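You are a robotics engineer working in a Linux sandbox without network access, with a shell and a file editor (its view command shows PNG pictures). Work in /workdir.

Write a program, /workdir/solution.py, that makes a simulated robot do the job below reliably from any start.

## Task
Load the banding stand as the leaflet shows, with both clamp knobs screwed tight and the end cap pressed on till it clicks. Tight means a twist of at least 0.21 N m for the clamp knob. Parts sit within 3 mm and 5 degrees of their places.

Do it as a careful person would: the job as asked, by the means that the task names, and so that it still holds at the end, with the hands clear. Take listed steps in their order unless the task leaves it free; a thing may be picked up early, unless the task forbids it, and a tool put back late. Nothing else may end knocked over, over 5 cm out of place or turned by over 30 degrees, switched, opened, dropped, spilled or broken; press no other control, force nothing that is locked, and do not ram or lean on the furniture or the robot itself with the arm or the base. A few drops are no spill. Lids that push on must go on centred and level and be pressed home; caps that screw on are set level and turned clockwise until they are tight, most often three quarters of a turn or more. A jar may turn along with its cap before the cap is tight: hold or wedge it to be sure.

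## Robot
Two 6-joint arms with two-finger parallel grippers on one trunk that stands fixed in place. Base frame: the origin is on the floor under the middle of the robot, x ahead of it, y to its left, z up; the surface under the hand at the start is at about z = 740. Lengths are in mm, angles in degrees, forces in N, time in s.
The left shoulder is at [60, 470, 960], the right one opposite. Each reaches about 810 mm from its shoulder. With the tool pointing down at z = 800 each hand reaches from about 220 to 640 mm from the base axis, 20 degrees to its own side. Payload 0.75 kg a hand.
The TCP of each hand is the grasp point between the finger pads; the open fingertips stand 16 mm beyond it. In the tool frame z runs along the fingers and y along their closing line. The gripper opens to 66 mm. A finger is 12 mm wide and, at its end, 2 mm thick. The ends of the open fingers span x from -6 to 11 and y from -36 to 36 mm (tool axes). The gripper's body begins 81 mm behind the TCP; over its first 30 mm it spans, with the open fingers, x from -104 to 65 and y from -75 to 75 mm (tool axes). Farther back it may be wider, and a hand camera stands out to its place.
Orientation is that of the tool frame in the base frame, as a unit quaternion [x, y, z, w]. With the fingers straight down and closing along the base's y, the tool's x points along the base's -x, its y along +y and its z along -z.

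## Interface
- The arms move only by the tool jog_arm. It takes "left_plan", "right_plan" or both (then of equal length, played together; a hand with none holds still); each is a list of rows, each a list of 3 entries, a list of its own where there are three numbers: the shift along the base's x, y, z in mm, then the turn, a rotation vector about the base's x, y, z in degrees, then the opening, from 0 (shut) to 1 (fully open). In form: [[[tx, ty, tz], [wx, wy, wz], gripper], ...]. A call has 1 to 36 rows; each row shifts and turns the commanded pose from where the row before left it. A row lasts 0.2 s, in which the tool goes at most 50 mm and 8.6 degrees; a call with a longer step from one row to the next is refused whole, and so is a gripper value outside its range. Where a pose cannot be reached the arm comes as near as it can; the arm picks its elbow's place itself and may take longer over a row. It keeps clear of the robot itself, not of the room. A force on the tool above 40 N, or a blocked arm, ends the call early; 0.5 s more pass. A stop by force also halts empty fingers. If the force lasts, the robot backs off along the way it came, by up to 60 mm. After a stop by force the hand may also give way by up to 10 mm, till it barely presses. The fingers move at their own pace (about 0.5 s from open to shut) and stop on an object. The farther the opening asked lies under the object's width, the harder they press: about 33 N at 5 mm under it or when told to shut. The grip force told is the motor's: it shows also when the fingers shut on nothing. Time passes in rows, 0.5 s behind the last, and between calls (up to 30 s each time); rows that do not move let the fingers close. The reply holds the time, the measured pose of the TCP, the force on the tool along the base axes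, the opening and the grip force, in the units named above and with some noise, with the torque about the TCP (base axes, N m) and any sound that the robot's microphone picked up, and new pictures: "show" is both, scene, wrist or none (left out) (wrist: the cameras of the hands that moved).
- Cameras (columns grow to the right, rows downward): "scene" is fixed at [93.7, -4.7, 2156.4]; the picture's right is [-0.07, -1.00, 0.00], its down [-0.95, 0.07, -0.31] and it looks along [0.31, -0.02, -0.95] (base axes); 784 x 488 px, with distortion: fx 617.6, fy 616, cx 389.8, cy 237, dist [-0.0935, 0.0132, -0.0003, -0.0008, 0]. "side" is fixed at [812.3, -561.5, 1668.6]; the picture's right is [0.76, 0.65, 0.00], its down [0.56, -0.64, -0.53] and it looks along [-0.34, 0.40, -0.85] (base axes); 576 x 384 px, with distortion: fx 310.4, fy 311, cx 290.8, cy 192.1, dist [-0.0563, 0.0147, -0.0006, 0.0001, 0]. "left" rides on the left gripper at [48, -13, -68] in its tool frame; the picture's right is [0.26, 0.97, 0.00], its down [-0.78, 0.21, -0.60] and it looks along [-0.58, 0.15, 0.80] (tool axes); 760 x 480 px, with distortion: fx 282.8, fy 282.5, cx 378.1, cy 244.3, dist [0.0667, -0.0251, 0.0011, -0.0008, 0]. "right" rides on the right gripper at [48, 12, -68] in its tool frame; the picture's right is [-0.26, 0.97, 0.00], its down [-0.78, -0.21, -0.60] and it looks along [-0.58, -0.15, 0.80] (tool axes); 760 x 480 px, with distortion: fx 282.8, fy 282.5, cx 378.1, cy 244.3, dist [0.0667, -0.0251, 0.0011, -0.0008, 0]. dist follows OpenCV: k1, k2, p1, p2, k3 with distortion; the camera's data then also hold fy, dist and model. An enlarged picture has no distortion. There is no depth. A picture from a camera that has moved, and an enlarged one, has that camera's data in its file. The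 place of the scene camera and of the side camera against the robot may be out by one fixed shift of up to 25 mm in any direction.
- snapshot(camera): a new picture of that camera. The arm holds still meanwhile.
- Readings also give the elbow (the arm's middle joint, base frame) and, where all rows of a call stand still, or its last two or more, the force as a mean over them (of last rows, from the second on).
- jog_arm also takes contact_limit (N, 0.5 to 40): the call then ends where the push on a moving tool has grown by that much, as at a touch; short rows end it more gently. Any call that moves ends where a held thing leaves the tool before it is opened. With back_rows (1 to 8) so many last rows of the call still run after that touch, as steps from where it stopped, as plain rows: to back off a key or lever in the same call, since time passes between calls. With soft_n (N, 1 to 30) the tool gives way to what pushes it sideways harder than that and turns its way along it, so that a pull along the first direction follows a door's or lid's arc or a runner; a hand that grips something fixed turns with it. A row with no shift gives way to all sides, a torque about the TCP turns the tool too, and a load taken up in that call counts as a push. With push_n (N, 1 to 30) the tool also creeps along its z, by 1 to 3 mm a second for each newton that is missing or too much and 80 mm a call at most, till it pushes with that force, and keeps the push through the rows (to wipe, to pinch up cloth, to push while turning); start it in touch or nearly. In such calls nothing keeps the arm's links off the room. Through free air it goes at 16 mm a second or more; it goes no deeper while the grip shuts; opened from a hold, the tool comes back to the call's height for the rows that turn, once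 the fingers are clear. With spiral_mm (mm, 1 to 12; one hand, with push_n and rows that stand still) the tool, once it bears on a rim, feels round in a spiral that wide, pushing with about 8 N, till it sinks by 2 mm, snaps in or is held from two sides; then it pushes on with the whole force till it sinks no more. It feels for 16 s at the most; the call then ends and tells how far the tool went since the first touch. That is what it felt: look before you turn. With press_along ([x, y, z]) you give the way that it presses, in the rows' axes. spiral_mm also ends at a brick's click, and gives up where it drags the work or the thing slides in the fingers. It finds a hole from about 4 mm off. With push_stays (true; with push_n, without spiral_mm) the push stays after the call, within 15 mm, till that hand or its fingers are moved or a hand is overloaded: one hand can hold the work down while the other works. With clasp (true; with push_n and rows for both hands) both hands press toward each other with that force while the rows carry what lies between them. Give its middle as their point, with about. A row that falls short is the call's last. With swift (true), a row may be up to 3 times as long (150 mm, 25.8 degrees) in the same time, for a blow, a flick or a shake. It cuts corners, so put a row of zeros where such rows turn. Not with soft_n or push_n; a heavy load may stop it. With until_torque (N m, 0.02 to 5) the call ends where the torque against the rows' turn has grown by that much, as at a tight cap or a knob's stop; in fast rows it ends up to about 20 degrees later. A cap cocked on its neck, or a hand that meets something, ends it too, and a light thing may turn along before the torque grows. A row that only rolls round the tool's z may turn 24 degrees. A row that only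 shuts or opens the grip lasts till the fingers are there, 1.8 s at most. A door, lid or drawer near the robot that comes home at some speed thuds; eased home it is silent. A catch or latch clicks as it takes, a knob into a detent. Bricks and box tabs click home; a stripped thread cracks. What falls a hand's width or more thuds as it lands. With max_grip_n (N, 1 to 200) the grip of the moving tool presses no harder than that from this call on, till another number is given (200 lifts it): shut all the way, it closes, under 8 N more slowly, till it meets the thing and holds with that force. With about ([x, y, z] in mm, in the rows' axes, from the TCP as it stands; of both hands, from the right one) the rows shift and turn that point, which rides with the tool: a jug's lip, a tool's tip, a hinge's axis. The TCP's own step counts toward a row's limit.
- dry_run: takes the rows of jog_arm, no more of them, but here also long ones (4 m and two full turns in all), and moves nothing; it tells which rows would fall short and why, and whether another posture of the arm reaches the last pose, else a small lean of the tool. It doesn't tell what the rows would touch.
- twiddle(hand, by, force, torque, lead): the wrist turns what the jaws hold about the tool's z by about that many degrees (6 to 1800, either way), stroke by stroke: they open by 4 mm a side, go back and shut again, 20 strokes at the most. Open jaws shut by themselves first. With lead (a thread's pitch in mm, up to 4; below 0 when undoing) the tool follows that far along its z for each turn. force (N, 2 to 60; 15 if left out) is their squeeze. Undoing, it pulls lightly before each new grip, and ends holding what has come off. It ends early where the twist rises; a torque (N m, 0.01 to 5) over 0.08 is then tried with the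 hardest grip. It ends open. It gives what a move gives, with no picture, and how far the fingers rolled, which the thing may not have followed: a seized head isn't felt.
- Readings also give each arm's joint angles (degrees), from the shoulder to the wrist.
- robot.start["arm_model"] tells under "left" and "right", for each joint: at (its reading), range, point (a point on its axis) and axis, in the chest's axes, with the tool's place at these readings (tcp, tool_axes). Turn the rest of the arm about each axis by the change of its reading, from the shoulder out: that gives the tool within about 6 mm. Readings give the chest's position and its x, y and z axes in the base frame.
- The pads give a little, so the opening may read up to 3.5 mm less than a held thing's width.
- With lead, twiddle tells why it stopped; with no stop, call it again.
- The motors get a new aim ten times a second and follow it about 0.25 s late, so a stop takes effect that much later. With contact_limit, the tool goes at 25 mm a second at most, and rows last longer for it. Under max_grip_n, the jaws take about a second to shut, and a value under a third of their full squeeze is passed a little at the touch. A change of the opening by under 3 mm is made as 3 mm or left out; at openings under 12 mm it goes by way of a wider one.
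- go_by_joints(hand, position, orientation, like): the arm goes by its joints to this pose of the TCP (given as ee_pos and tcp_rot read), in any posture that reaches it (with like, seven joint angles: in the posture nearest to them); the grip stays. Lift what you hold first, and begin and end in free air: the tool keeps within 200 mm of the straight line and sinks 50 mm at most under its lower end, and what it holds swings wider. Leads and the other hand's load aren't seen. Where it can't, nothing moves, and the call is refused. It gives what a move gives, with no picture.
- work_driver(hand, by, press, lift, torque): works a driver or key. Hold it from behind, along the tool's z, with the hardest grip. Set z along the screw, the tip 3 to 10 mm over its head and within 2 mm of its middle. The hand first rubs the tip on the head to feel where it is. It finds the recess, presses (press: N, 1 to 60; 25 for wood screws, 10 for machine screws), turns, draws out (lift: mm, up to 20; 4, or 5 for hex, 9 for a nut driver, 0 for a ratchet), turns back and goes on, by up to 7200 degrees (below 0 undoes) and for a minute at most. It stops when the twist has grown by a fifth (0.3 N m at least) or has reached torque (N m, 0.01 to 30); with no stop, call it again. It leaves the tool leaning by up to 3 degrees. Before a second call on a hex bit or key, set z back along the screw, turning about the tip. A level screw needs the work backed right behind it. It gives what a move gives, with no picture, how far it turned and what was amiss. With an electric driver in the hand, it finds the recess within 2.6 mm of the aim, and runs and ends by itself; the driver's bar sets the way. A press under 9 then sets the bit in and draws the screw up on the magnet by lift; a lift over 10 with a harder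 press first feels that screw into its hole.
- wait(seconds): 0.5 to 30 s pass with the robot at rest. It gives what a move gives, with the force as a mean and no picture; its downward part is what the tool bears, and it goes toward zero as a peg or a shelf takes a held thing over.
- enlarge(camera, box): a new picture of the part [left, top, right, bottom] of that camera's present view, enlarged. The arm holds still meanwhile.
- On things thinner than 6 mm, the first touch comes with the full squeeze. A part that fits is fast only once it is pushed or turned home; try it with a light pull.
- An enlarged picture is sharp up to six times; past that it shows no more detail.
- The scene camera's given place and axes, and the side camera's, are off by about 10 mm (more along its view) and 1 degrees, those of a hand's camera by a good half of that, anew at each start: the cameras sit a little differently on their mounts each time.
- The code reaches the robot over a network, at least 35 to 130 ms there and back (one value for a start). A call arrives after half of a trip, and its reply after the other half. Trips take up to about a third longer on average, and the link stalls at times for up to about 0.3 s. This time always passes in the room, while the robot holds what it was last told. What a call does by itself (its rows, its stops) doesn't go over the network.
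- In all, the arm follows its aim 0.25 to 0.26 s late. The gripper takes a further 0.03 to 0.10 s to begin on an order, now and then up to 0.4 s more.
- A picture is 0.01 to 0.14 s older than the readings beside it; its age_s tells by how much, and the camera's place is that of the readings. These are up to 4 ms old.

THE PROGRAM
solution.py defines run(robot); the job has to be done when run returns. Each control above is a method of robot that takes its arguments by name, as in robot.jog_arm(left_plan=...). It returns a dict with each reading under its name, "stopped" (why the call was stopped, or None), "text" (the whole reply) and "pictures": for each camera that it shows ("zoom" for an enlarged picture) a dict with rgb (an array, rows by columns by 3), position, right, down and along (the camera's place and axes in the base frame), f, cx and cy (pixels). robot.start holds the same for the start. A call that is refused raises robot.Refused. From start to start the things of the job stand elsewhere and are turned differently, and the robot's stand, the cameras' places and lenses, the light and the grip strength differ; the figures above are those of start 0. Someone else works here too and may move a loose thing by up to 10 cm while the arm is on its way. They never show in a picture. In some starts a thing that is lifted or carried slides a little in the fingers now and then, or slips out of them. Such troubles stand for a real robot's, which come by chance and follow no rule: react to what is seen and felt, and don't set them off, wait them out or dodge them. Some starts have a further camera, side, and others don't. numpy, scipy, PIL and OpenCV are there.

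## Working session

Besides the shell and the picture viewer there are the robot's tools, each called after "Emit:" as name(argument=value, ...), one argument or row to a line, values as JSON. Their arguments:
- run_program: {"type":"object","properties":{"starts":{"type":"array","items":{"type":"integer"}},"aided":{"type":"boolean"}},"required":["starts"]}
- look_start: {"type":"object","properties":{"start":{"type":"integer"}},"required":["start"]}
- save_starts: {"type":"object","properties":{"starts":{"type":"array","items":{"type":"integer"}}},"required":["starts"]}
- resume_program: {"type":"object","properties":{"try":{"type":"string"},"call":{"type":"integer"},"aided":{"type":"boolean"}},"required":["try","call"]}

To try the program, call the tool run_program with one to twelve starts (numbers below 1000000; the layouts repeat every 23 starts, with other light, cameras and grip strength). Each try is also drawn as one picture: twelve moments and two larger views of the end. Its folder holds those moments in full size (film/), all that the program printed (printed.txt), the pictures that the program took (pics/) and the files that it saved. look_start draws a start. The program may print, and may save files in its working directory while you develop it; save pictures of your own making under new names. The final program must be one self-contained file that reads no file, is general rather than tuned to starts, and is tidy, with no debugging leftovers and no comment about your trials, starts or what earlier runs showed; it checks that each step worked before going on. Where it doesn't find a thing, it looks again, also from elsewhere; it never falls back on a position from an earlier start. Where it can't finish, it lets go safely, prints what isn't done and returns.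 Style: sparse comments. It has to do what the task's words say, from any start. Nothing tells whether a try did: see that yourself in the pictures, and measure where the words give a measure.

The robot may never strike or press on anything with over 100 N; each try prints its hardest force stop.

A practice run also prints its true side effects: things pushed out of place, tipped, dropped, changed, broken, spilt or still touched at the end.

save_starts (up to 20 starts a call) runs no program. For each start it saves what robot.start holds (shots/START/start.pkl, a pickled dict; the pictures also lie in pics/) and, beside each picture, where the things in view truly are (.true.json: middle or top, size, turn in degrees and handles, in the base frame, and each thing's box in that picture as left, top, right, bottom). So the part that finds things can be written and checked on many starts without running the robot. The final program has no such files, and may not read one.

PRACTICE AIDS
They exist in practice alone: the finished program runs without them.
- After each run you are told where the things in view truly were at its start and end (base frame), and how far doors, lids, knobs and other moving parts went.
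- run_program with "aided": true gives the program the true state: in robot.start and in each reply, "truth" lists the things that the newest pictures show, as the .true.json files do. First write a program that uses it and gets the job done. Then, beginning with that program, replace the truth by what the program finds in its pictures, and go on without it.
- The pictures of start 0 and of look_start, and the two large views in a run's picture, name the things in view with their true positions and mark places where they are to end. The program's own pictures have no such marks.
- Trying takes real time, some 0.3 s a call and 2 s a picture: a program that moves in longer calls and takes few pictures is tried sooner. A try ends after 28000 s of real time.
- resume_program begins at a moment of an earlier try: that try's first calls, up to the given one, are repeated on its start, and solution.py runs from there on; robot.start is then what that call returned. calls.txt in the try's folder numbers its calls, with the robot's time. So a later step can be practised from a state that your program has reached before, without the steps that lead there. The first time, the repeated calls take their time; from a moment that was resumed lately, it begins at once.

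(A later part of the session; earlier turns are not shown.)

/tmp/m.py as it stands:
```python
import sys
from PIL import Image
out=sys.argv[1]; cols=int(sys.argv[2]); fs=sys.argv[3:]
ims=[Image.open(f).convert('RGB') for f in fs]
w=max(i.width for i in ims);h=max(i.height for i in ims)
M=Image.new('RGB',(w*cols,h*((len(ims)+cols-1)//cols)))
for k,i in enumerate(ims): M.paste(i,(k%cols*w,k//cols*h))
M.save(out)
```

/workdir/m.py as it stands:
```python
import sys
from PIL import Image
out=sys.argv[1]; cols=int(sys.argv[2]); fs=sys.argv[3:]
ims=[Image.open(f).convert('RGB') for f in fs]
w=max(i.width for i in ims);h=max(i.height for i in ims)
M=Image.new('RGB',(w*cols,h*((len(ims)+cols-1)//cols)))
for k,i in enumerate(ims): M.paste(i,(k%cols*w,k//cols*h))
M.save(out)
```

```bash
cd /workdir; d=$(ls -d runs/* | tail -1); ls $d $d/pics; cat $d/printed.txt | cut -c1-220
```

```text
runs/003_start1:
calls.txt
film
film.png
log.pkl
pics
printed.txt
solution.py

runs/003_start1/pics:
000_left.json
000_left.png
000_right.json
000_right.png
000_scene.json
000_scene.png
000_side.json
000_side.png
007_right.json
007_right.png
007_scene.json
007_scene.png
076_right.json
076_right.png
077_right.json
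077_right.png
079_left.json
079_left.png
080_left.json
080_left.png
080_scene.json
080_scene.png
/workdir/runs/003_start1 ['.link', 'solution.py', 'printed.txt', 'pics']
left err [-1.2 -0.1  3.5] [-0.29  1.14 -0.02] None 2.0 [3.3, -2.7, 1.1] [31.8, -6.1, 0.0, 107.9, 0.8, 79.1, 1.6] 1.01
t: 2.0
left_ee_pos: [328.8, 299.9, 1003.5]
left_tcp_rot: [0.259, 0.966, -0.005, -0.009]
left_contact_force: [3.3, -2.7, 1.1]
left_wrist_torque: [0.06, 0.03, 0.0]
left_width: 66.0
left_finger_force: 0.1
left_joint angles: [31.8, -6.1, 0.0, 107.9, 0.8, 79.1, 1.6]
left_elbow: [83.0, 455.9, 1265.0]
right_ee_pos: [398.7, -365.2, 1074.9]
right_tcp_rot: [-0.002, 1.0, -0.002, -0.007]
right_contact_force: [1.1, 0.3, 1.1]
right_wrist_torque: [0.02, 0.06, 0.05]
right_width: 66.0
right_finger_force: 0.0
right_joint angles: [17.1, -0.3, 0.0, 87.5, 0.1, 93.7, 16.9]
right_elbow: [115.2, -452.9, 1260.0]
left joints allow a turn about the tool's z of: [170.0, -170.0]
chest position: [0.1, 0.0, 960.0]
chest axes: [[1.0, 0.0, 0.0], [0.0, 1.0, 0.0], [0.0, 0.0, 1.0]]
left err [-1.   1.1  0.5] [-0.35  0.45 -0.27] None 2.8 [2.6, -2.3, 1.2] [31.8, -6.5, 0.0, 108.9, 0.5, 77.8, 1.5] 0.38
left err [ 0.3  2.3 -0.1] [-0.14 -0.08  0.34] None 3.5 [1.8, -1.6, 1.3] [31.8, -6.6, 0.0, 109.1, 0.1, 77.5, 2.1] 0.39
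right err [-0.5 -0.6  4.4] [ 0.17 -0.05  0.12] None 5.5 [0.0, 0.0, 1.3] [37.9, 0.8, 0.0, 115.3, 2.1, 33.8, -3.6] 0.95
right err [ 0.5  0.7 -0.5] [ 0.31 -0.12  0.14] None 6.2 [0.6, 0.0, 1.4] [37.9, 1.5, 0.0, 115.6, 2.3, 32.7, -3.8] 0.6
right err [-0.7  0.2 -1.7] [0.05 0.29 0.12] None 7.0 [-1.0, -0.5, 0.6] [37.9, 1.5, 0.0, 115.6, 2.3, 33.2, -3.8] 1.17
t: 7.0
left_ee_pos: [330.5, 301.9, 999.9]
left_tcp_rot: [0.256, 0.967, -0.001, 0.002]
left_contact_force: [2.5, -1.0, 0.3]
left_wrist_torque: [0.04, 0.12, 0.01]
left_width: 66.0
left_finger_force: 0.1
left_joint angles: [31.9, -6.6, 0.0, 109.1, -0.1, 77.3, 2.3]
left_elbow: [81.1, 456.9, 1264.9]
right_ee_pos: [399.3, -199.8, 948.3]
right_tcp_rot: [-0.331, 0.908, 0.09, 0.241]
right_contact_force: [-1.0, -0.5, 0.6]
right_wrist_torque: [0.04, -0.09, 0.01]
right_width: 66.0
right_finger_force: 0.1
right_joint angles: [37.9, 1.5, 0.0, 115.6, 2.3, 33.2, -3.8]
right_elbow: [113.1, -428.9, 1257.9]
right joints allow a turn about the tool's z of: [180.0, -170.0]
chest position: [0.1, 0.0, 960.0]
chest axes: [[1.0, 0.0, 0.0], [0.0, 1.0, 0.0], [0.0, 0.0, 1.0]]
0 1 [-0.2 -0.3 -1. ] [-0.14  0.07 -0.02] [-2.3, -1.5, 0.6] [37.9, 1.6, 0.0, 115.6, 2.3, 33.3, -3.8] 7.8
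0 1 [ 0.7 -1.  -1.2] [-0.07  0.09  0.11] [-2.4, -1.6, -2.0] [37.7, 1.8, 0.0, 115.6, 2.4, 33.3, -4.2] 8.5
0 1 [ 0.6 -0.6 -0.6] [-0.19  0.2  -0.05] [-2.8, -1.5, 0.0] [37.6, 1.9, 0.0, 115.6, 2.5, 33.3, -4.4] 9.3
0 1 [ 0.3 -0.5  0. ] [-0.03 -0.01  0.1 ] [-2.8, -1.7, -1.0] [37.5, 1.9, 0.0, 115.6, 2.6, 33.3, -4.5] 10.0
0 1 [ 0.5  0.4 -0.3] [0. 0. 0.] [-2.7, -2.1, -0.1] [37.5, 2.0, 0.0, 115.4, 2.6, 33.4, -4.6] 10.8
0 1 [ 0.5 -0.4 -0.3] [ 0.19  0.07 -0.29] [-2.5, -2.3, -0.7] [37.4, 2.1, 0.0, 115.4, 2.7, 33.4, -4.4] 11.5
0 -1 [0. 0. 0.] [0. 0. 0.] [-1.2, -2.1, -0.2] [37.4, 2.1, 0.0, 115.4, 2.7, 33.4, -4.4] 12.3
0 -1 [ 0.2 -0.3  0. ] [ 0.04  0.05 -0.25] [-1.0, -1.0, 0.4] [37.4, 2.1, 0.0, 115.4, 2.6, 33.4, -4.1] 13.1
0 -1 [0. 0. 0.] [0. 0. 0.] [-0.3, 0.5, 0.3] [37.4, 2.1, 0.0, 115.4, 2.6, 33.4, -4.1] 13.8
0 -1 [-0.8  0.9  0.1] [0. 0. 0.] [0.7, 1.2, 0.5] [37.6, 2.1, 0.0, 115.4, 2.4, 33.4, -3.7] 14.6
0 -1 [-0.9  0.9  0. ] [0. 0. 0.] [2.0, 2.0, 1.5] [37.8, 2.1, 0.0, 115.4, 2.2, 33.4, -3.4] 15.3
0 -1 [0. 0. 0.] [-0.15  0.09 -0.05] [2.5, 0.7, 0.4] [37.8, 2.1, 0.0, 115.4, 2.2, 33.4, -3.4] 16.1
0 -1 [-1.1 -0.2 -1.2] [-0.09 -0.06  0.01] [2.7, 1.9, -0.4] [37.9, 2.1, 0.0, 115.6, 2.1, 33.4, -3.2] 16.8
0 -1 [0. 0. 0.] [-0.07  0.12  0.08] [3.3, 2.8, 0.5] [37.9, 2.1, 0.0, 115.6, 2.1, 33.4, -3.2] 17.6
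0 -1 [-1.3 -0.4 -1.8] [-0.04  0.1   0.01] [4.0, 3.1, -0.5] [38.0, 2.1, 0.0, 115.9, 2.0, 33.3, -3.1] 18.4
0 -1 [-1.3 -0.4 -1.3] [-0.18  0.17 -0.01] [2.6, 2.6, -0.8] [38.1, 2.0, 0.0, 116.2, 1.9, 33.1, -2.9] 19.1
0 1 [ 0.  -0.1  0. ] [0. 0. 0.] [4.3, 2.7, -0.7] [38.1, 2.0, 0.0, 116.2, 1.9, 33.1, -2.9] 19.9
0 1 [0. 0. 0.] [0. 0. 0.] [2.1, 2.2, -0.7] [38.1, 2.0, 0.0, 116.2, 1.9, 33.1, -2.9] 20.6
0 1 [0. 0. 0.] [0.1  0.04 0.03] [2.3, 2.6, -0.3] [38.1, 2.0, 0.0, 116.2, 1.9, 33.1, -3.0] 21.4
0 1 [0. 0. 0.] [0. 0. 0.] [1.8, 1.2, -1.1] [38.1, 2.0, 0.0, 116.2, 1.9, 33.1, -3.0] 22.1
1 1 [0. 0. 0.] [0. 0. 0.] [1.0, 1.5, -0.5] [38.1, 2.0, 0.0, 116.2, 1.9, 33.1, -3.0] 22.9
1 1 [0. 0. 0.] [0. 0. 0.] [0.2, -0.9, -0.4] [38.1, 2.0, 0.0, 116.2, 1.9, 33.1, -3.0] 23.6
1 1 [-0.1  1.   0.4] [ 0.04 -0.1  -0.01] [-1.5, -1.6, -0.3] [38.2, 2.0, 0.0, 116.2, 1.8, 33.1, -2.7] 24.4
1 1 [0.  0.6 0.7] [ 0.06 -0.09 -0.11] [-0.9, -0.9, -1.3] [38.3, 2.0, 0.0, 116.0, 1.6, 33.1, -2.5] 25.2
1 1 [0.7 1.4 1.6] [ 0.18 -0.17  0.01] [-1.2, -1.2, -0.7] [38.4, 2.0, 0.0, 115.8, 1.5, 33.1, -2.3] 25.9
1 1 [0.7 0.9 1.3] [ 0.09 -0.24  0.02] [-3.1, -1.7, -1.2] [38.5, 2.0, 0.0, 115.6, 1.4, 33.1, -2.1] 26.7
1 -1 [-0.2 -0.1  0. ] [-0.04  0.1   0.01] [-1.9, -1.7, -1.2] [38.5, 2.0, 0.0, 115.6, 1.4, 33.2, -2.1] 27.4
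1 -1 [ 0.1 -0.1 -0.1] [-0.05 -0.02  0.21] [-1.1, -1.0, -0.9] [38.5, 2.0, 0.0, 115.6, 1.5, 33.2, -2.4] 28.2
1 -1 [ 0.4 -0.3  0. ] [0. 0. 0.] [-0.7, -0.6, 0.4] [38.4, 2.0, 0.0, 115.6, 1.6, 33.2, -2.6] 28.9
1 -1 [ 0.6 -1.2  0.1] [0. 0. 0.] [1.3, 1.5, 0.0] [38.2, 2.0, 0.0, 115.6, 1.8, 33.2, -2.9] 29.7
1 -1 [ 0.2 -0.1  0. ] [0. 0. 0.] [0.2, 1.4, 0.3] [38.1, 2.0, 0.0, 115.6, 1.8, 33.2, -3.1] 30.5
1 -1 [ 0.3 -0.5 -0.4] [0. 0. 0.] [1.8, 1.4, 1.4] [38.0, 2.0, 0.0, 115.6, 2.0, 33.2, -3.3] 31.2
1 -1 [-0.2 -1.7 -1.5] [-0.11  0.08 -0.12] [1.7, 2.4, -0.1] [37.8, 2.0, 0.0, 115.9, 2.2, 33.1, -3.6] 32.0
1 -1 [ 0.1 -0.7 -0.2] [0.07 0.14 0.04] [2.4, 2.2, -0.3] [37.7, 2.0, 0.0, 115.9, 2.3, 33.1, -3.8] 32.7
1 -1 [ 0.4 -0.9 -0.4] [-0.1  -0.04 -0.03] [2.7, 2.1, -0.3] [37.5, 2.0, 0.0, 116.0, 2.4, 33.1, -4.0] 33.5
1 -1 [-0.4 -0.6 -0.7] [-0.05  0.13 -0.03] [3.5, 2.0, -0.7] [37.5, 2.0, 0.0, 116.1, 2.5, 33.1, -4.1] 34.2
1 1 [-0.4 -0.4 -0.5] [-0.04  0.1   0.01] [1.8, 1.0, -0.5] [37.5, 2.0, 0.0, 116.2, 2.5, 33.1, -4.1] 35.0
1 1 [0. 0. 0.] [ 0.03  0.01 -0.1 ] [1.6, 1.0, -0.5] [37.5, 2.0, 0.0, 116.2, 2.5, 33.1, -3.9] 35.8
1 1 [-1.   1.3  0. ] [0. 0. 0.] [1.3, 0.5, -0.4] [37.7, 2.0, 0.0, 116.2, 2.3, 33.1, -3.5] 36.5
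1 1 [-0.4  0.4  0. ] [0. 0. 0.] [-0.2, 0.2, -0.6] [37.9, 2.0, 0.0, 116.2, 2.1, 33.1, -3.3] 37.3
2 1 [-0.4 -0.3 -0.5] [-0.05  0.13 -0.03] [-0.9, 0.4, -1.9] [37.8, 2.0, 0.0, 116.2, 2.1, 33.2, -3.3] 38.0
2 1 [-0.1 -0.1  0.1] [-0.04  0.1   0.01] [-1.1, -0.7, -2.7] [37.8, 2.0, 0.0, 116.2, 2.1, 33.4, -3.3] 38.8
2 1 [-0.2 -0.1  0.2] [-0.17  0.06  0.09] [-0.2, 0.4, -2.5] [37.8, 1.9, 0.0, 116.1, 2.1, 33.6, -3.3] 39.5
2 1 [-0.5 -0.4  0.1] [-0.08  0.21  0.02] [1.1, 0.7, -2.4] [37.8, 1.9, 0.0, 116.1, 2.1, 33.8, -3.3] 40.3
2 1 [0.6 0.5 0.8] [0. 0. 0.] [1.0, 0.7, -3.0] [37.8, 1.9, 0.0, 115.9, 2.1, 34.0, -3.3] 41.1
2 1 [-0.3 -0.1  0.6] [ 0.04 -0.1  -0.01] [0.8, 1.4, -2.6] [37.8, 1.8, 0.0, 115.9, 2.1, 34.0, -3.3] 41.8
2 -1 [-0.1  0.   0.1] [0. 0. 0.] [0.4, 0.5, -2.3] [37.8, 1.8, 0.0, 115.9, 2.1, 34.0, -3.3] 42.6
2 -1 [0.3 0.2 0.4] [ 0.04 -0.1  -0.01] [-1.3, 0.9, -1.8] [37.8, 1.8, 0.0, 115.8, 2.1, 34.0, -3.3] 43.3
2 -1 [0.  0.2 0. ] [0. 0. 0.] [-0.4, 0.0, -1.8] [37.9, 1.8, 0.0, 115.8, 2.0, 34.0, -3.2] 44.1
2 -1 [0.5 0.3 0.3] [ 0.08 -0.21 -0.02] [0.6, 0.6, -1.6] [37.9, 1.8, 0.0, 115.8, 2.0, 33.8, -3.2] 44.9
2 -1 [0.9 0.6 0.6] [ 0.19 -0.2   0.04] [1.3, 1.0, 0.3] [37.9, 1.8, 0.0, 115.8, 2.0, 33.5, -3.2] 45.6
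2 -1 [0.6 0.6 0.5] [ 0.22 -0.19 -0.06] [0.3, 0.1, 0.8] [37.9, 1.8, 0.0, 115.8, 2.0, 33.2, -3.2] 46.4
2 -1 [0.7 0.7 0.5] [ 0.22 -0.28 -0.  ] [1.9, 0.9, 1.1] [37.9, 1.8, 0.0, 115.8, 2.0, 32.9, -3.2] 47.1
2 -1 [0.4 0.3 0.2] [ 0.05 -0.13  0.03] [0.0, 0.3, 0.5] [37.9, 1.8, 0.0, 115.8, 2.0, 32.7, -3.2] 47.9
2 -1 [0.1 0.1 0.1] [0. 0. 0.] [1.0, 0.6, 1.2] [37.9, 1.8, 0.0, 115.8, 2.0, 32.7, -3.3] 48.6
2 -1 [0. 0. 0.] [0. 0. 0.] [-0.1, 0.8, 0.2] [37.9, 1.8, 0.0, 115.8, 2.0, 32.7, -3.3] 49.4
2 1 [-0.3 -0.3 -0.4] [0. 0. 0.] [0.8, 0.2, 0.7] [37.9, 1.8, 0.0, 115.9, 2.0, 32.7, -3.3] 50.1
2 1 [-0.2 -0.1 -0.2] [0. 0. 0.] [0.7, 0.0, 0.6] [37.9, 1.8, 0.0, 116.0, 2.0, 32.7, -3.3] 50.9
2 1 [-0.1 -0.1 -0.1] [-0.15  0.09 -0.05] [1.7, 0.2, -0.1] [37.9, 1.8, 0.0, 116.0, 2.0, 32.7, -3.3] 51.7
2 1 [-0.3 -0.5 -0.2] [-0.04  0.1   0.01] [0.8, 0.4, -1.1] [37.9, 1.8, 0.0, 116.0, 2.0, 32.9, -3.3] 52.5
right err [-5.3 -0.1  9.4] [-0.99  0.22  0.96] None 53.8 [-0.6, -0.9, 0.5] [36.0, 15.0, 0.0, 117.3, 39.9, 4.8, -43.8] 1.16
right err [-2.3  0.   4. ] [-0.25  0.4  -0.05] None 55.0 [-0.5, -0.8, 0.5] [35.9, 16.0, 0.0, 117.3, 50.8, 3.7, -53.6] 1.11
left err [-7.7 -3.  -1.1] [ 0.44 -0.16 -0.05] None 56.6 [-1.0, 1.7, 0.4] [31.3, 15.8, 0.0, 114.9, -1.7, 29.5, 2.5] 1.41
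left err [ 0.9  2.8 -1. ] [-0.41 -0.4   0.29] None 57.6 [-2.9, 2.0, 0.5] [25.6, 24.1, 0.0, 101.2, 2.6, 34.4, -6.0] 1.25
```

```bash
cd /workdir; d=runs/003_start1/pics; python3 m.py v/a.png 2 $d/007_right.png $d/076_right.png $d/077_right.png $d/079_left.png $d/080_left.png $d/080_scene.png
```

```text
(no output)
```

View /workdir/v/a.png

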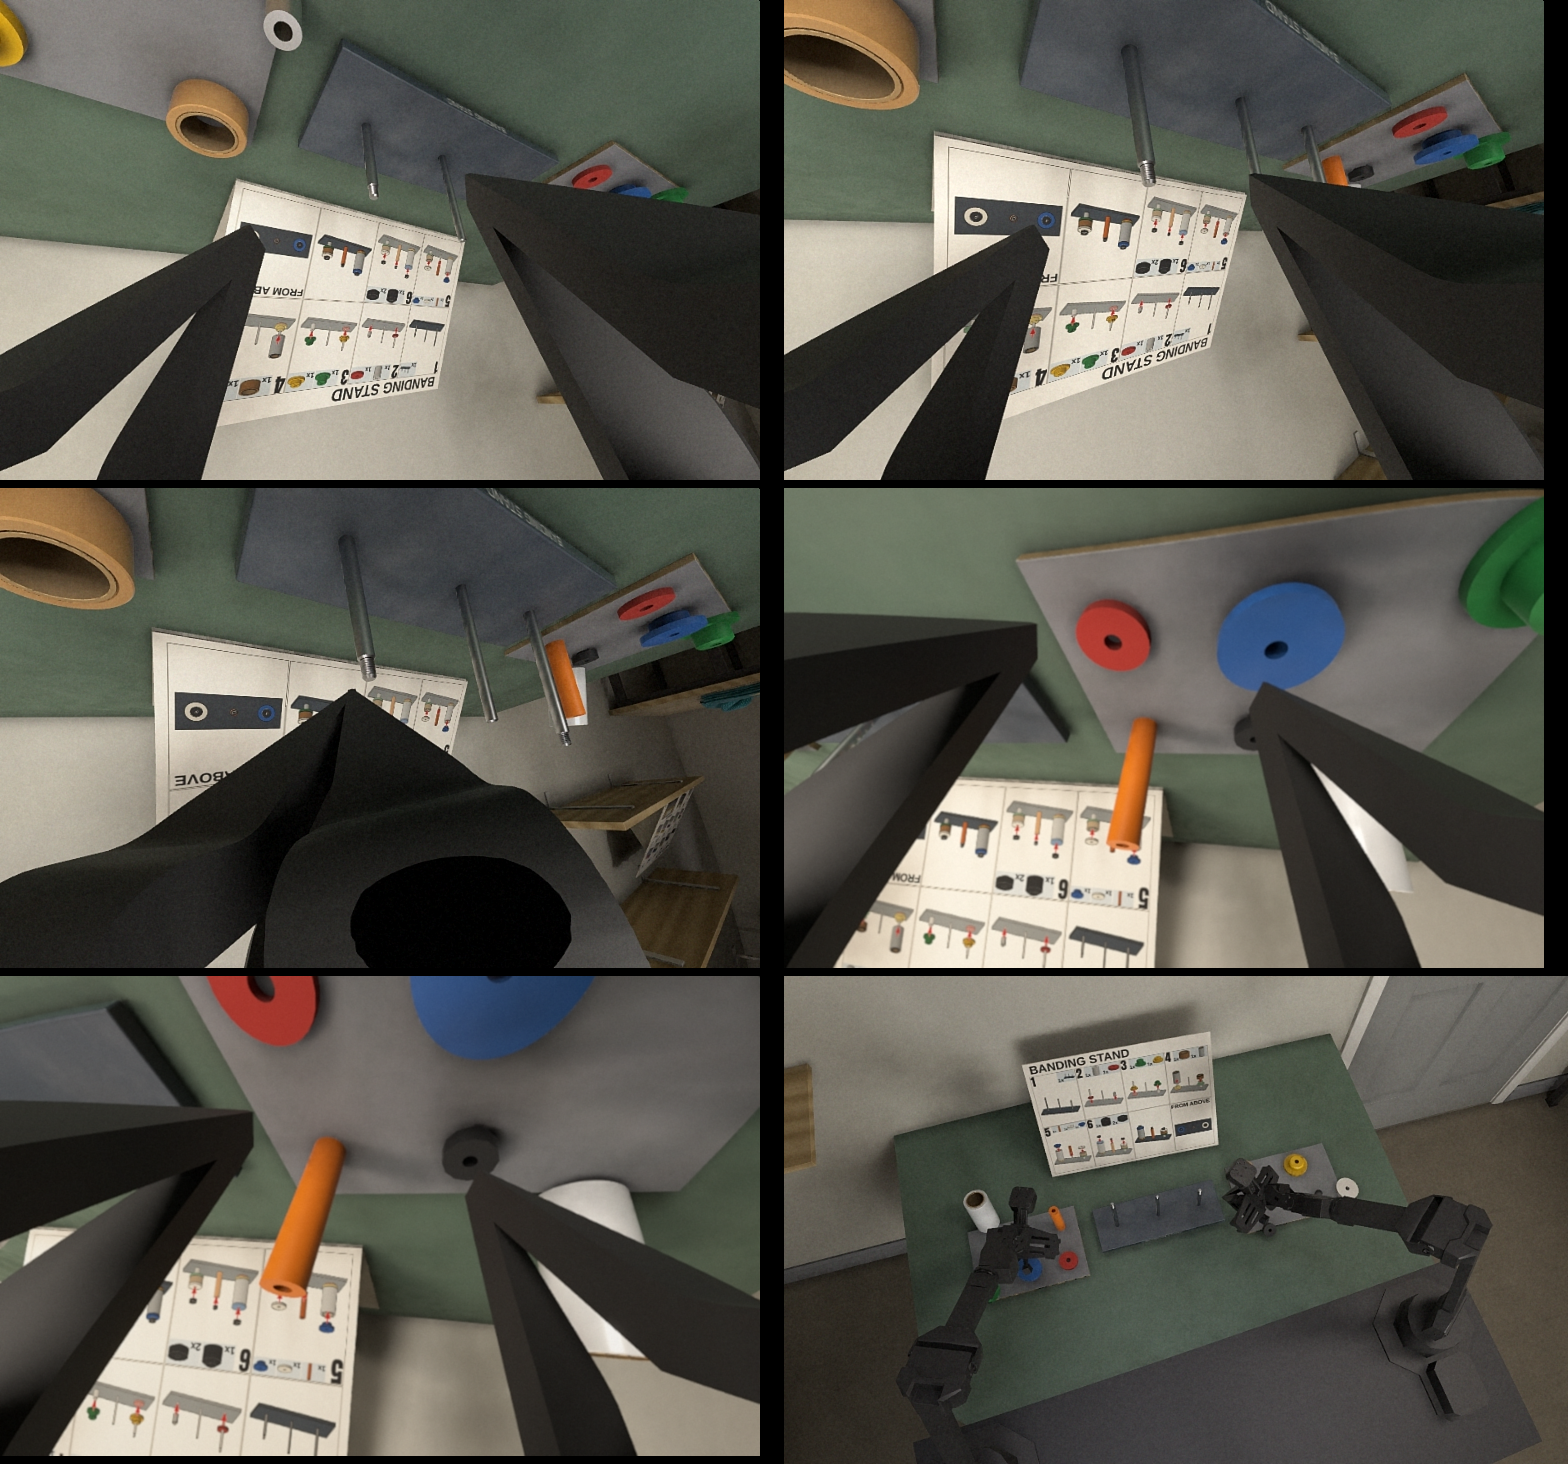

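```bash
cd /workdir; mkdir -p src; cat > src/kin0.py <<'E'
import numpy as np, pickle, time, os
from scipy.spatial.transform import Rotation as Rot
np.set_printoptions(precision=2, suppress=True, linewidth=200)
D=np.pi/180
def rx(a): c,s=np.cos(a*D),np.sin(a*D); return np.array([[1,0,0],[0,c,-s],[0,s,c]])
def ry(a): c,s=np.cos(a*D),np.sin(a*D); return np.array([[c,0,s],[0,1,0],[-s,0,c]])
def rz(a): c,s=np.cos(a*D),np.sin(a*D); return np.array([[c,-s,0],[s,c,0],[0,0,1]])
def rv(R): return Rot.from_matrix(R).as_rotvec(degrees=True)
def vr(w): return Rot.from_rotvec(w,degrees=True).as_matrix()
RT=np.array([[0,0,1.],[0,1,0],[-1,0,0]])
SH={'left':np.array([60,470,960.]),'right':np.array([60,-470,960.])}
L1,B1,L2,L3=np.hypot(60,300),np.degrees(np.arctan2(60,300)),300.,199.75
def fk(h,q):
    A=rz(q[0]); e=SH[h]+A@ry(q[1])@[60,0,300]
    B=A@ry(q[1]+q[2]-90); w=e+B[:,0]*L2
    R=B@rx(q[3])@ry(q[4])@rx(q[5])@RT
    return w+R[:,2]*L3,R
def ik(h,p,R,near=None):
    w=p-R[:,2]*L3-SH[h]; q0=np.arctan2(w[1],w[0])/D
    r=np.hypot(w[0],w[1]); d=np.hypot(r,w[2])
    if d>L1+L2-1: return None
    el=np.arctan2(w[2],r)/D
    a=np.arccos((L1*L1+d*d-L2*L2)/(2*L1*d))/D; b=np.arccos((L2*L2+d*d-L1*L1)/(2*L2*d))/D
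    q1=90-el-a-B1; pit=b-el; q2=pit+90-q1
    M=(rz(q0)@ry(pit)).T@R@RT.T
    q4=np.arccos(np.clip(M[0,0],-1,1))/D; q3=np.arctan2(M[1,0],-M[2,0])/D; q5=np.arctan2(M[0,1],M[0,2])/D
    wr=lambda x:(x+180)%360-180
    s=[np.array([q0,q1,q2,q3,q4,q5]),np.array([q0,q1,q2,wr(q3+180),-q4,wr(q5+180)])]
    if near is None: near=np.zeros(6)
    return min(s,key=lambda q:abs(q[3]-near[3])+(abs(q[5]-near[5]) if near.any() else 0))
def tool_R(az,tilt,roll=0): return rz(az)@ry(-tilt)@np.diag([-1.,1,-1])@rz(roll)
def readq(r,h):
    j=np.array(r[h+'_joint angles'])[[0,1,3,4,5,6]]
    return j*([-1,1,1,-1,1,-1] if h=='left' else 1)
def readpose(r,h): return np.array(r[h+'_ee_pos']),Rot.from_quat(r[h+'_tcp_rot']).as_matrix()
def azim(h,p): return np.arctan2(p[1]-SH[h][1],p[0]-SH[h][0])/D
class Bot:
    def __init__(s,robot):
        s.robot=robot; s.r=robot.start; s.log=[]
        s.cmd={h:readpose(s.r,h) for h in SH}; s.qc={h:readq(s.r,h) for h in SH}; s.g={h:1 for h in SH}
        s.note(s.r,'start')
    def note(s,r,tag):
        e={a:b for a,b in r.items() if a!='pictures'}; e['tag']=tag; e['qc']={h:s.qc[h].copy() for h in SH}; e['cmd']=dict(s.cmd)
        e['pictures']=r.get('pictures',{}); s.log.append(e)
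    def path(s,h,qs,tag='',**k):
        rows=[]; p0,R0=s.cmd[h]
        for q in qs:
            p,R=fk(h,q); rows.append([list(map(float,p-p0)),list(map(float,rv(R@R0.T))),s.g[h]]); p0,R0=p,R
        k.setdefault('show','none')
        for i in range(0,len(rows),36):
            s.r=s.robot.jog_arm(**{h+'_plan':rows[i:i+36]},**k)
        s.cmd[h]=(p0,R0); s.qc[h]=np.array(qs[-1]); s.note(s.r,tag)
        if s.r['stopped']: print('STOP',s.r['stopped'])
        return s.r
    def goq(s,h,q,still=0,**k):
        q0=s.qc[h]; n=1
        while True:
            qs=[q0+(q-q0)*i/n for i in range(1,n+1)]; P=[s.cmd[h]]+[fk(h,x) for x in qs]
            if all(np.linalg.norm(a[0]-b[0])<45 and np.linalg.norm(rv(a[1]@b[1].T))<8 for a,b in zip(P,P[1:])) and np.abs(q-q0).max()/n<12: break
            n+=1
        return s.path(h,qs+[q]*still,**k)
    def go(s,h,p,az,tilt,roll=0,**k):
        p=np.array(p,float); q=ik(h,p,tool_R(azim(h,p)+az,tilt,roll))
        if q is None: print('no ik',p); return
        return s.goq(h,q,**k)
    def snap(s,c,tag=''):
        r=s.robot.snapshot(camera=c); s.note({**s.r,**r},tag); return r
    def zoom(s,c,box,tag=''):
        r=s.robot.enlarge(camera=c,box=box); s.note({**s.r,**r},tag+':'+c); return r
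    def save(s): pickle.dump(s.log,open('log.pkl','wb'))
E
cat > src/exp2.py <<'E'
def run(robot):
    b=Bot(robot)
    for h in SH: print(fk(h,readq(b.r,h))[0]-readpose(b.r,h)[0], rv(fk(h,readq(b.r,h))[1]@readpose(b.r,h)[1].T), ik(h,*readpose(b.r,h)))
    b.go('left',[250,400,1050],0,0); b.go('right',[250,-400,1050],0,0)
    print(b.snap('scene')['text'])
    rng=np.random.default_rng(0)
    for h,sg in (('right',-1),('left',1)):
        k=0
        while k<30:
            p=np.array([rng.uniform(350,580),sg*rng.uniform(0,450),rng.uniform(925,1000)])
            q=ik(h,p,tool_R(azim(h,p)+rng.uniform(-40,40),rng.uniform(-10,35),rng.uniform(-50,50) if k%3 else rng.uniform(-150,150)))
            if q is None or abs(q[4])<12 or abs(q[4])>104 or abs(q[5])>165 or q[2]<22: continue
            k+=1
            r=b.goq(h,q,still=2,show='wrist',tag='cal:'+h)
            print(h,q,readq(r,h)-q)
        b.go(h,[250,sg*400,1050],0,0)
    b.save()
E
cat src/kin0.py src/exp2.py > solution.py
```

```text
(no output)
```

Emit:
run_program(
  starts=[1,2,7],
  aided=true,
)

```text
start 1: the program ran to its end; ended at 203 s after 65 calls; force stops 0; side effects: none; picture: runs/004_start1/film.png
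truly, at the start (base frame, mm): stand base middle [516.0, -26.0, 813.0], turned -93.0 degrees; brake disc middle [474.0, 207.0, 752.0], turned -93.0 degrees; yellow hub middle [533.0, -388.0, 760.0], turned 61.0 degrees; bundling film reel middle [640.0, 365.0, 795.0], turned -165.0 degrees; blue hub middle [479.0, 297.0, 760.0], turned -93.0 degrees; guide roller middle [564.0, 202.0, 798.0], turned -93.0 degrees; spacer sleeve middle [447.0, -214.0, 763.0], turned -78.0 degrees; green hub middle [464.0, 404.0, 764.0], turned -33.0 degrees; paper band roll middle [551.0, -253.0, 763.0], turned -150.0 degrees; keeper disc middle [433.0, -484.0, 750.0], turned 28.0 degrees; clamp knob middle [569.0, 292.0, 755.0], turned 87.0 degrees; clamp knob middle [396.0, -262.0, 753.0], turned 123.0 degrees; end cap middle [442.0, -410.0, 755.0], turned 2.0 degrees; hub board middle [488.0, -345.0, 753.0], turned -93.0 degrees
truly, at the end (base frame, mm): stand base middle [516.0, -26.0, 813.0], turned -93.0 degrees; brake disc middle [474.0, 207.0, 752.0], turned -93.0 degrees; yellow hub middle [533.0, -388.0, 760.0], turned 61.0 degrees; bundling film reel middle [640.0, 365.0, 795.0], turned -165.0 degrees; blue hub middle [479.0, 297.0, 760.0], turned -93.0 degrees; guide roller middle [564.0, 202.0, 798.0], turned -93.0 degrees; spacer sleeve middle [447.0, -214.0, 763.0], turned -78.0 degrees; green hub middle [464.0, 404.0, 764.0], turned -33.0 degrees; paper band roll middle [551.0, -253.0, 763.0], turned -150.0 degrees; keeper disc middle [433.0, -484.0, 750.0], turned 28.0 degrees; clamp knob middle [569.0, 292.0, 755.0], turned 87.0 degrees; clamp knob middle [396.0, -262.0, 753.0], turned 123.0 degrees; end cap middle [442.0, -410.0, 755.0], turned 2.0 degrees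; hub board middle [488.0, -345.0, 753.0], turned -93.0 degrees; hub board middle [524.0, 294.0, 753.0], turned -93.0 degrees
-70.23] [-0.24  1.02  0.86 -0.05 -0.31  0.13]
left [-55.93  27.91  64.33   2.55  75.68 -45.66] [-0.07 -1.01  1.87 -0.25 -0.78 -0.04]
left [-36.03  31.53  60.62  -0.79  75.04  90.47] [ 0.23  0.87 -1.62 -0.31  2.86  0.13]
left [-36.88   0.91 113.47   6.74  55.14  17.93] [ 0.78  0.39 -0.47 -1.64  1.36  1.77]
left [ -5.75 -18.49 127.93  -1.32  43.97  13.07] [ 0.95 -0.01 -0.23 -1.78  1.33  2.33]
left [ -9.13  16.11  94.08   3.8   63.54 -82.17] [-0.07 -0.91  1.32  0.5  -0.34 -0.13]
left [-11.47  17.8   90.07  -5.47  42.99 -30.7 ] [ 0.57 -0.7   1.23 -0.83 -0.19  0.9 ]
left [-11.03   6.97  99.64  -9.96  49.    -5.14] [ 0.33  0.43 -0.14 -1.14  0.5   1.04]
left [ -35.16   18.09   84.08   -4.77   70.89 -115.71] [-0.34  0.01  0.12  1.07  0.31 -0.69]
left [-14.44  10.41 105.43  14.17  39.51  19.09] [ 0.44  0.89 -0.63 -2.47  1.19  2.71]
left [-32.91  36.36  48.41   8.27  85.63 -15.45] [ 0.31 -0.46  0.99 -0.87 -0.23  1.05]
left [-27.4   46.21  31.29   0.93  99.4   64.02] [ 0.1   3.29 -6.09 -0.63  4.5  -0.12]
left [-43.2   51.6   28.66  -6.74  90.5   28.59] [ 0.4   2.   -0.76 -1.06  1.3   0.61]
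left [-34.07   9.73 104.8   17.41  50.74 -17.7 ] [ 0.27  0.77 -0.6  -1.71  0.86  1.8 ]
left [-24.53  28.56  75.8    5.68  60.94  76.91] [ 0.33  0.54 -1.   -0.98  2.36  0.79]
left [-14.38  14.92  81.79   0.47  85.54   0.86] [ 0.38  1.38 -0.89 -0.97  0.56  1.04]
left [-25.8   24.11  76.62 -14.44  61.04  17.46] [ 0.2   1.09 -1.32 -0.86  1.56  0.34]
left [ -13.23  -16.99  131.59   -1.55   34.97 -121.41] [-0.67 -0.01 -0.29  2.15  1.03 -2.39]
left [-36.19  38.32  55.78   1.61  79.78 -31.77] [ 0.09 -0.72  1.52 -0.61 -0.58  0.17]
left [-24.68  44.43  44.33  -0.73 100.67  16.88] [ 0.38  0.17 -0.03 -0.87  0.63  0.12]
left [-21.26  26.46  69.52  -0.62  83.12  56.74] [ 0.36  2.24 -1.62 -0.88  1.98  0.46]
left [  1.04  -3.37 108.29 -10.02  61.37  55.8 ] [ 0.76  2.07 -1.39 -0.88  1.83  1.3 ]
left [-46.98  17.75  81.82   3.05  75.96 -60.1 ] [-0.32 -1.15  1.78 -0.05 -0.86  0.  ]
left [ -24.17   41.65   45.51    2.18   99.21 -125.72] [-0.33 -0.05 -0.21  0.92  0.59  0.02]
left [-40.23  42.2   37.67  -5.67  91.45  22.27] [ 0.63  0.7  -1.07 -0.93  1.55  0.03]
left [-20.18   7.63  97.35  -1.86  81.02 -31.4 ] [ 0.38  0.77 -0.55 -0.54  0.18  0.7 ]
left [-27.77  14.61 102.93 -27.31  36.96 -52.06] [ 0.17 -0.81  0.67  0.51 -0.36 -0.44]
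left [-11.04  12.82  98.07  -2.21  42.08  22.61] [ 0.74  0.68  0.13 -1.99  1.22  2.39]
left [-21.64  15.25  89.99  20.72  55.15 -80.78] [ 0.14 -0.85  1.21 -0.12 -0.55  0.68]

start 2: the program ran to its end; ended at 205 s after 65 calls; force stops 0; side effects: none; picture: runs/004_start2/film.png
truly, at the start (base frame, mm): stand base middle [550.0, 31.0, 813.0], turned -85.0 degrees; brake disc middle [509.0, 260.0, 752.0], turned -69.0 degrees; yellow hub middle [537.0, -412.0, 760.0], turned 61.0 degrees; bundling film reel middle [553.0, 466.0, 798.0], turned -15.0 degrees; blue hub middle [477.0, 344.0, 760.0], turned -69.0 degrees; guide roller middle [593.0, 292.0, 798.0], turned -69.0 degrees; spacer sleeve middle [663.0, -147.0, 755.0], turned -33.0 degrees; green hub middle [422.0, 479.0, 761.0], turned -155.0 degrees; paper band roll middle [656.0, -393.0, 763.0], turned -141.0 degrees; keeper disc middle [520.0, -232.0, 752.0], turned 129.0 degrees; clamp knob middle [561.0, 376.0, 755.0], turned 111.0 degrees; clamp knob middle [642.0, -278.0, 755.0], turned 116.0 degrees; end cap middle [475.0, -441.0, 747.0], turned -85.0 degrees; hub board middle [568.0, -289.0, 753.0], turned -85.0 degrees; hub board middle [519.0, 360.0, 753.0], turned -69.0 degrees
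truly, at the end (base frame, mm): stand base middle [550.0, 31.0, 813.0], turned -85.0 degrees; brake disc middle [509.0, 260.0, 752.0], turned -69.0 degrees; yellow hub middle [537.0, -412.0, 760.0], turned 61.0 degrees; bundling film reel middle [553.0, 466.0, 798.0], turned -15.0 degrees; blue hub middle [477.0, 344.0, 760.0], turned -69.0 degrees; guide roller middle [593.0, 292.0, 798.0], turned -69.0 degrees; spacer sleeve middle [663.0, -147.0, 755.0], turned -33.0 degrees; green hub middle [422.0, 479.0, 761.0], turned -155.0 degrees; paper band roll middle [656.0, -393.0, 763.0], turned -141.0 degrees; keeper disc middle [520.0, -232.0, 752.0], turned 129.0 degrees; clamp knob middle [561.0, 376.0, 755.0], turned 111.0 degrees; clamp knob middle [642.0, -278.0, 755.0], turned 116.0 degrees; end cap middle [475.0, -441.0, 747.0], turned -85.0 degrees; hub board middle [519.0, 360.0, 753.0], turned -69.0 degrees
-70.23] [-0.04  1.02  0.56 -0.25  0.39  0.23]
left [-55.93  27.91  64.33   2.55  75.68 -45.66] [-0.07 -0.31  0.67 -0.05 -0.48 -0.24]
left [-36.03  31.53  60.62  -0.79  75.04  90.47] [ 0.23  1.27 -2.32 -0.61  3.06  0.33]
left [-36.88   0.91 113.47   6.74  55.14  17.93] [ 0.58  0.49 -0.67 -1.54  1.16  1.67]
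left [ -5.75 -18.49 127.93  -1.32  43.97  13.07] [ 0.65 -0.11 -0.53 -1.58  1.23  2.03]
left [ -9.13  16.11  94.08   3.8   63.54 -82.17] [-0.37 -0.71  0.82  0.6  -0.04 -0.23]
left [-11.47  17.8   90.07  -5.47  42.99 -30.7 ] [ 0.17 -0.5   0.73 -0.13  0.11  0.1 ]
left [-11.03   6.97  99.64  -9.96  49.    -5.14] [ 0.33  0.93 -0.44 -1.14  0.2   0.74]
left [ -35.16   18.09   84.08   -4.77   70.89 -115.71] [-0.54 -0.09 -0.08  1.17  0.81 -0.89]
left [-14.44  10.41 105.43  14.17  39.51  19.09] [ 0.34  0.89 -0.63 -2.07  1.19  1.91]
left [-32.91  36.36  48.41   8.27  85.63 -15.45] [ 0.01 -0.56  1.19 -0.47 -0.73  0.75]
left [-27.4   46.21  31.29   0.93  99.4   64.02] [ 0.2   3.49 -6.29 -0.83  4.5   0.18]
left [-43.2   51.6   28.66  -6.74  90.5   28.59] [ 0.2   1.7  -3.26 -0.96  2.8   0.21]
left [-34.07   9.73 104.8   17.41  50.74 -17.7 ] [ 0.27  0.57 -0.1  -1.21  0.06  1.4 ]
left [-24.53  28.56  75.8    5.68  60.94  76.91] [ 0.23  0.64 -1.3  -1.08  2.36  0.89]
left [-14.38  14.92  81.79   0.47  85.54   0.86] [ 0.48  1.08 -0.59 -0.77  0.36  0.94]
left [-25.8   24.11  76.62 -14.44  61.04  17.46] [ 0.2  -0.01  0.08 -0.86  1.16  0.54]
left [ -13.23  -16.99  131.59   -1.55   34.97 -121.41] [-1.17  0.29 -0.99  2.75  1.73 -2.79]
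left [-36.19  38.32  55.78   1.61  79.78 -31.77] [ 0.09 -0.62  1.32 -0.51 -0.68 -0.13]
left [-24.68  44.43  44.33  -0.73 100.67  16.88] [ 0.48 -0.03  0.07 -0.97  0.53 -0.28]
left [-21.26  26.46  69.52  -0.62  83.12  56.74] [ 0.36  2.04 -1.72 -1.08  2.18  0.56]
left [  1.04  -3.37 108.29 -10.02  61.37  55.8 ] [ 0.26  1.17 -1.49 -0.78  2.33  0.9 ]
left [-46.98  17.75  81.82   3.05  75.96 -60.1 ] [-0.22 -0.55  0.68  0.25 -0.26  0.1 ]
left [ -24.17   41.65   45.51    2.18   99.21 -125.72] [-0.33  0.75 -1.21  1.02  1.29  0.22]
left [-40.23  42.2   37.67  -5.67  91.45  22.27] [ 0.43  0.6  -0.67 -0.93  0.85 -0.07]
left [-20.18   7.63  97.35  -1.86  81.02 -31.4 ] [ 0.28  0.57 -0.35 -0.64  0.38  0.7 ]
left [-27.77  14.61 102.93 -27.31  36.96 -52.06] [-0.23 -0.71  0.17  1.01 -0.06 -1.34]
left [-11.04  12.82  98.07  -2.21  42.08  22.61] [ 0.44  1.18  0.13 -2.09  0.92  1.59]
left [-21.64  15.25  89.99  20.72  55.15 -80.78] [-0.06 -0.35  0.81  0.38 -0.35  0.18]

start 7: the program ran to its end; ended at 206 s after 65 calls; force stops 0; side effects: none; picture: runs/004_start7/film.png
truly, at the start (base frame, mm): stand base middle [532.0, -124.0, 813.0], turned -83.0 degrees; brake disc middle [466.0, 129.0, 752.0], turned -74.0 degrees; yellow hub middle [491.0, -587.0, 759.0], turned 62.0 degrees; bundling film reel middle [502.0, 327.0, 798.0], turned -74.0 degrees; blue hub middle [441.0, 215.0, 760.0], turned -74.0 degrees; guide roller middle [552.0, 154.0, 798.0], turned -74.0 degrees; spacer sleeve middle [461.0, -347.0, 763.0], turned -114.0 degrees; green hub middle [404.0, 320.0, 764.0], turned -139.0 degrees; paper band roll middle [633.0, -544.0, 763.0], turned -80.0 degrees; keeper disc middle [476.0, -417.0, 752.0], turned -161.0 degrees; clamp knob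 middle [527.0, 241.0, 755.0], turned 106.0 degrees; clamp knob middle [536.0, -336.0, 755.0], turned -130.0 degrees; end cap middle [628.0, -329.0, 755.0], turned 48.0 degrees; hub board middle [559.0, -443.0, 753.0], turned -83.0 degrees; hub board middle [484.0, 228.0, 753.0], turned -74.0 degrees
truly, at the end (base frame, mm): stand base middle [532.0, -124.0, 813.0], turned -83.0 degrees; brake disc middle [466.0, 129.0, 752.0], turned -74.0 degrees; yellow hub middle [491.0, -587.0, 759.0], turned 62.0 degrees; bundling film reel middle [502.0, 327.0, 798.0], turned -74.0 degrees; blue hub middle [441.0, 215.0, 760.0], turned -74.0 degrees; guide roller middle [552.0, 154.0, 798.0], turned -74.0 degrees; spacer sleeve middle [461.0, -347.0, 763.0], turned -114.0 degrees; green hub middle [404.0, 320.0, 764.0], turned -139.0 degrees; paper band roll middle [633.0, -544.0, 763.0], turned -80.0 degrees; keeper disc middle [476.0, -417.0, 752.0], turned -161.0 degrees; clamp knob middle [527.0, 241.0, 755.0], turned 106.0 degrees; clamp knob middle [536.0, -336.0, 755.0], turned -130.0 degrees; end cap middle [628.0, -329.0, 755.0], turned 48.0 degrees; hub board middle [484.0, 228.0, 753.0], turned -74.0 degrees; hub board middle [559.0, -443.0, 753.0], turned -83.0 degrees
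-70.23] [-0.04  0.72  1.46 -0.45 -0.41  0.23]
left [-55.93  27.91  64.33   2.55  75.68 -45.66] [ 0.03 -0.71  0.97 -0.35 -0.18  0.36]
left [-36.03  31.53  60.62  -0.79  75.04  90.47] [ 0.13  1.17 -2.42 -0.31  3.66 -0.07]
left [-36.88   0.91 113.47   6.74  55.14  17.93] [ 0.68  0.59 -1.07 -1.84  2.16  2.17]
left [ -5.75 -18.49 127.93  -1.32  43.97  13.07] [ 0.85  0.49 -1.23 -2.08  1.83  2.43]
left [ -9.13  16.11  94.08   3.8   63.54 -82.17] [ 0.13 -1.21  1.52  0.2  -0.64  0.17]
left [-11.47  17.8   90.07  -5.47  42.99 -30.7 ] [ 0.47 -0.8   1.23 -0.83  0.11  0.6 ]
left [-11.03   6.97  99.64  -9.96  49.    -5.14] [ 0.53  0.93 -0.64 -1.44  0.9   1.44]
left [ -35.16   18.09   84.08   -4.77   70.89 -115.71] [-0.44 -0.49  0.62  1.17  0.31 -0.59]
left [-14.44  10.41 105.43  14.17  39.51  19.09] [ 0.54  0.89 -0.93 -2.87  1.59  3.11]
left [-32.91  36.36  48.41   8.27  85.63 -15.45] [ 0.11 -0.46  0.49 -1.07  0.27  0.75]
left [-27.4   46.21  31.29   0.93  99.4   64.02] [ 0.2   3.39 -6.59 -0.73  5.   -0.02]
left [-43.2   51.6   28.66  -6.74  90.5   28.59] [ 0.2   0.6  -1.26 -1.06  1.7   0.71]
left [-34.07   9.73 104.8   17.41  50.74 -17.7 ] [ 0.57  0.67 -0.5  -1.81  0.66  2.4 ]
left [-24.53  28.56  75.8    5.68  60.94  76.91] [ 0.13  0.44 -1.1  -0.68  2.66  0.49]
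left [-14.38  14.92  81.79   0.47  85.54   0.86] [ 0.48  1.28 -0.89 -0.97  0.86  0.84]
left [-25.8   24.11  76.62 -14.44  61.04  17.46] [ 0.4  -0.31  0.18 -1.06  1.36  0.74]
left [ -13.23  -16.99  131.59   -1.55   34.97 -121.41] [-1.17  0.09 -0.59  2.55  1.13 -2.59]
left [-36.19  38.32  55.78   1.61  79.78 -31.77] [ 0.39 -0.82  1.82 -0.81 -0.88  0.47]
left [-24.68  44.43  44.33  -0.73 100.67  16.88] [ 0.68  0.27 -0.53 -1.07  1.13  0.02]
left [-21.26  26.46  69.52  -0.62  83.12  56.74] [ 0.46  2.44 -2.22 -0.98  2.78  0.36]
left [  1.04  -3.37 108.29 -10.02  61.37  55.8 ] [ 0.86  1.67 -1.99 -1.08  2.93  1.1 ]
left [-46.98  17.75  81.82   3.05  75.96 -60.1 ] [-0.02 -0.95  1.38 -0.25 -0.66  0.  ]
left [ -24.17   41.65   45.51    2.18   99.21 -125.72] [-0.33 -0.35  0.39  1.02  0.19 -0.08]
left [-40.23  42.2   37.67  -5.67  91.45  22.27] [ 0.63  0.7  -1.17 -1.13  1.75  0.23]
left [-20.18   7.63  97.35  -1.86  81.02 -31.4 ] [-0.02  0.47 -0.55 -0.64  0.78  0.2 ]
left [-27.77  14.61 102.93 -27.31  36.96 -52.06] [ 0.27 -0.91  0.47  0.11 -0.26  0.26]
left [-11.04  12.82  98.07  -2.21  42.08  22.61] [ 0.64  0.38 -0.37 -2.49  1.72  2.49]
left [-21.64  15.25  89.99  20.72  55.15 -80.78] [ 0.24 -0.75  1.01 -0.12 -0.25  0.48]
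```

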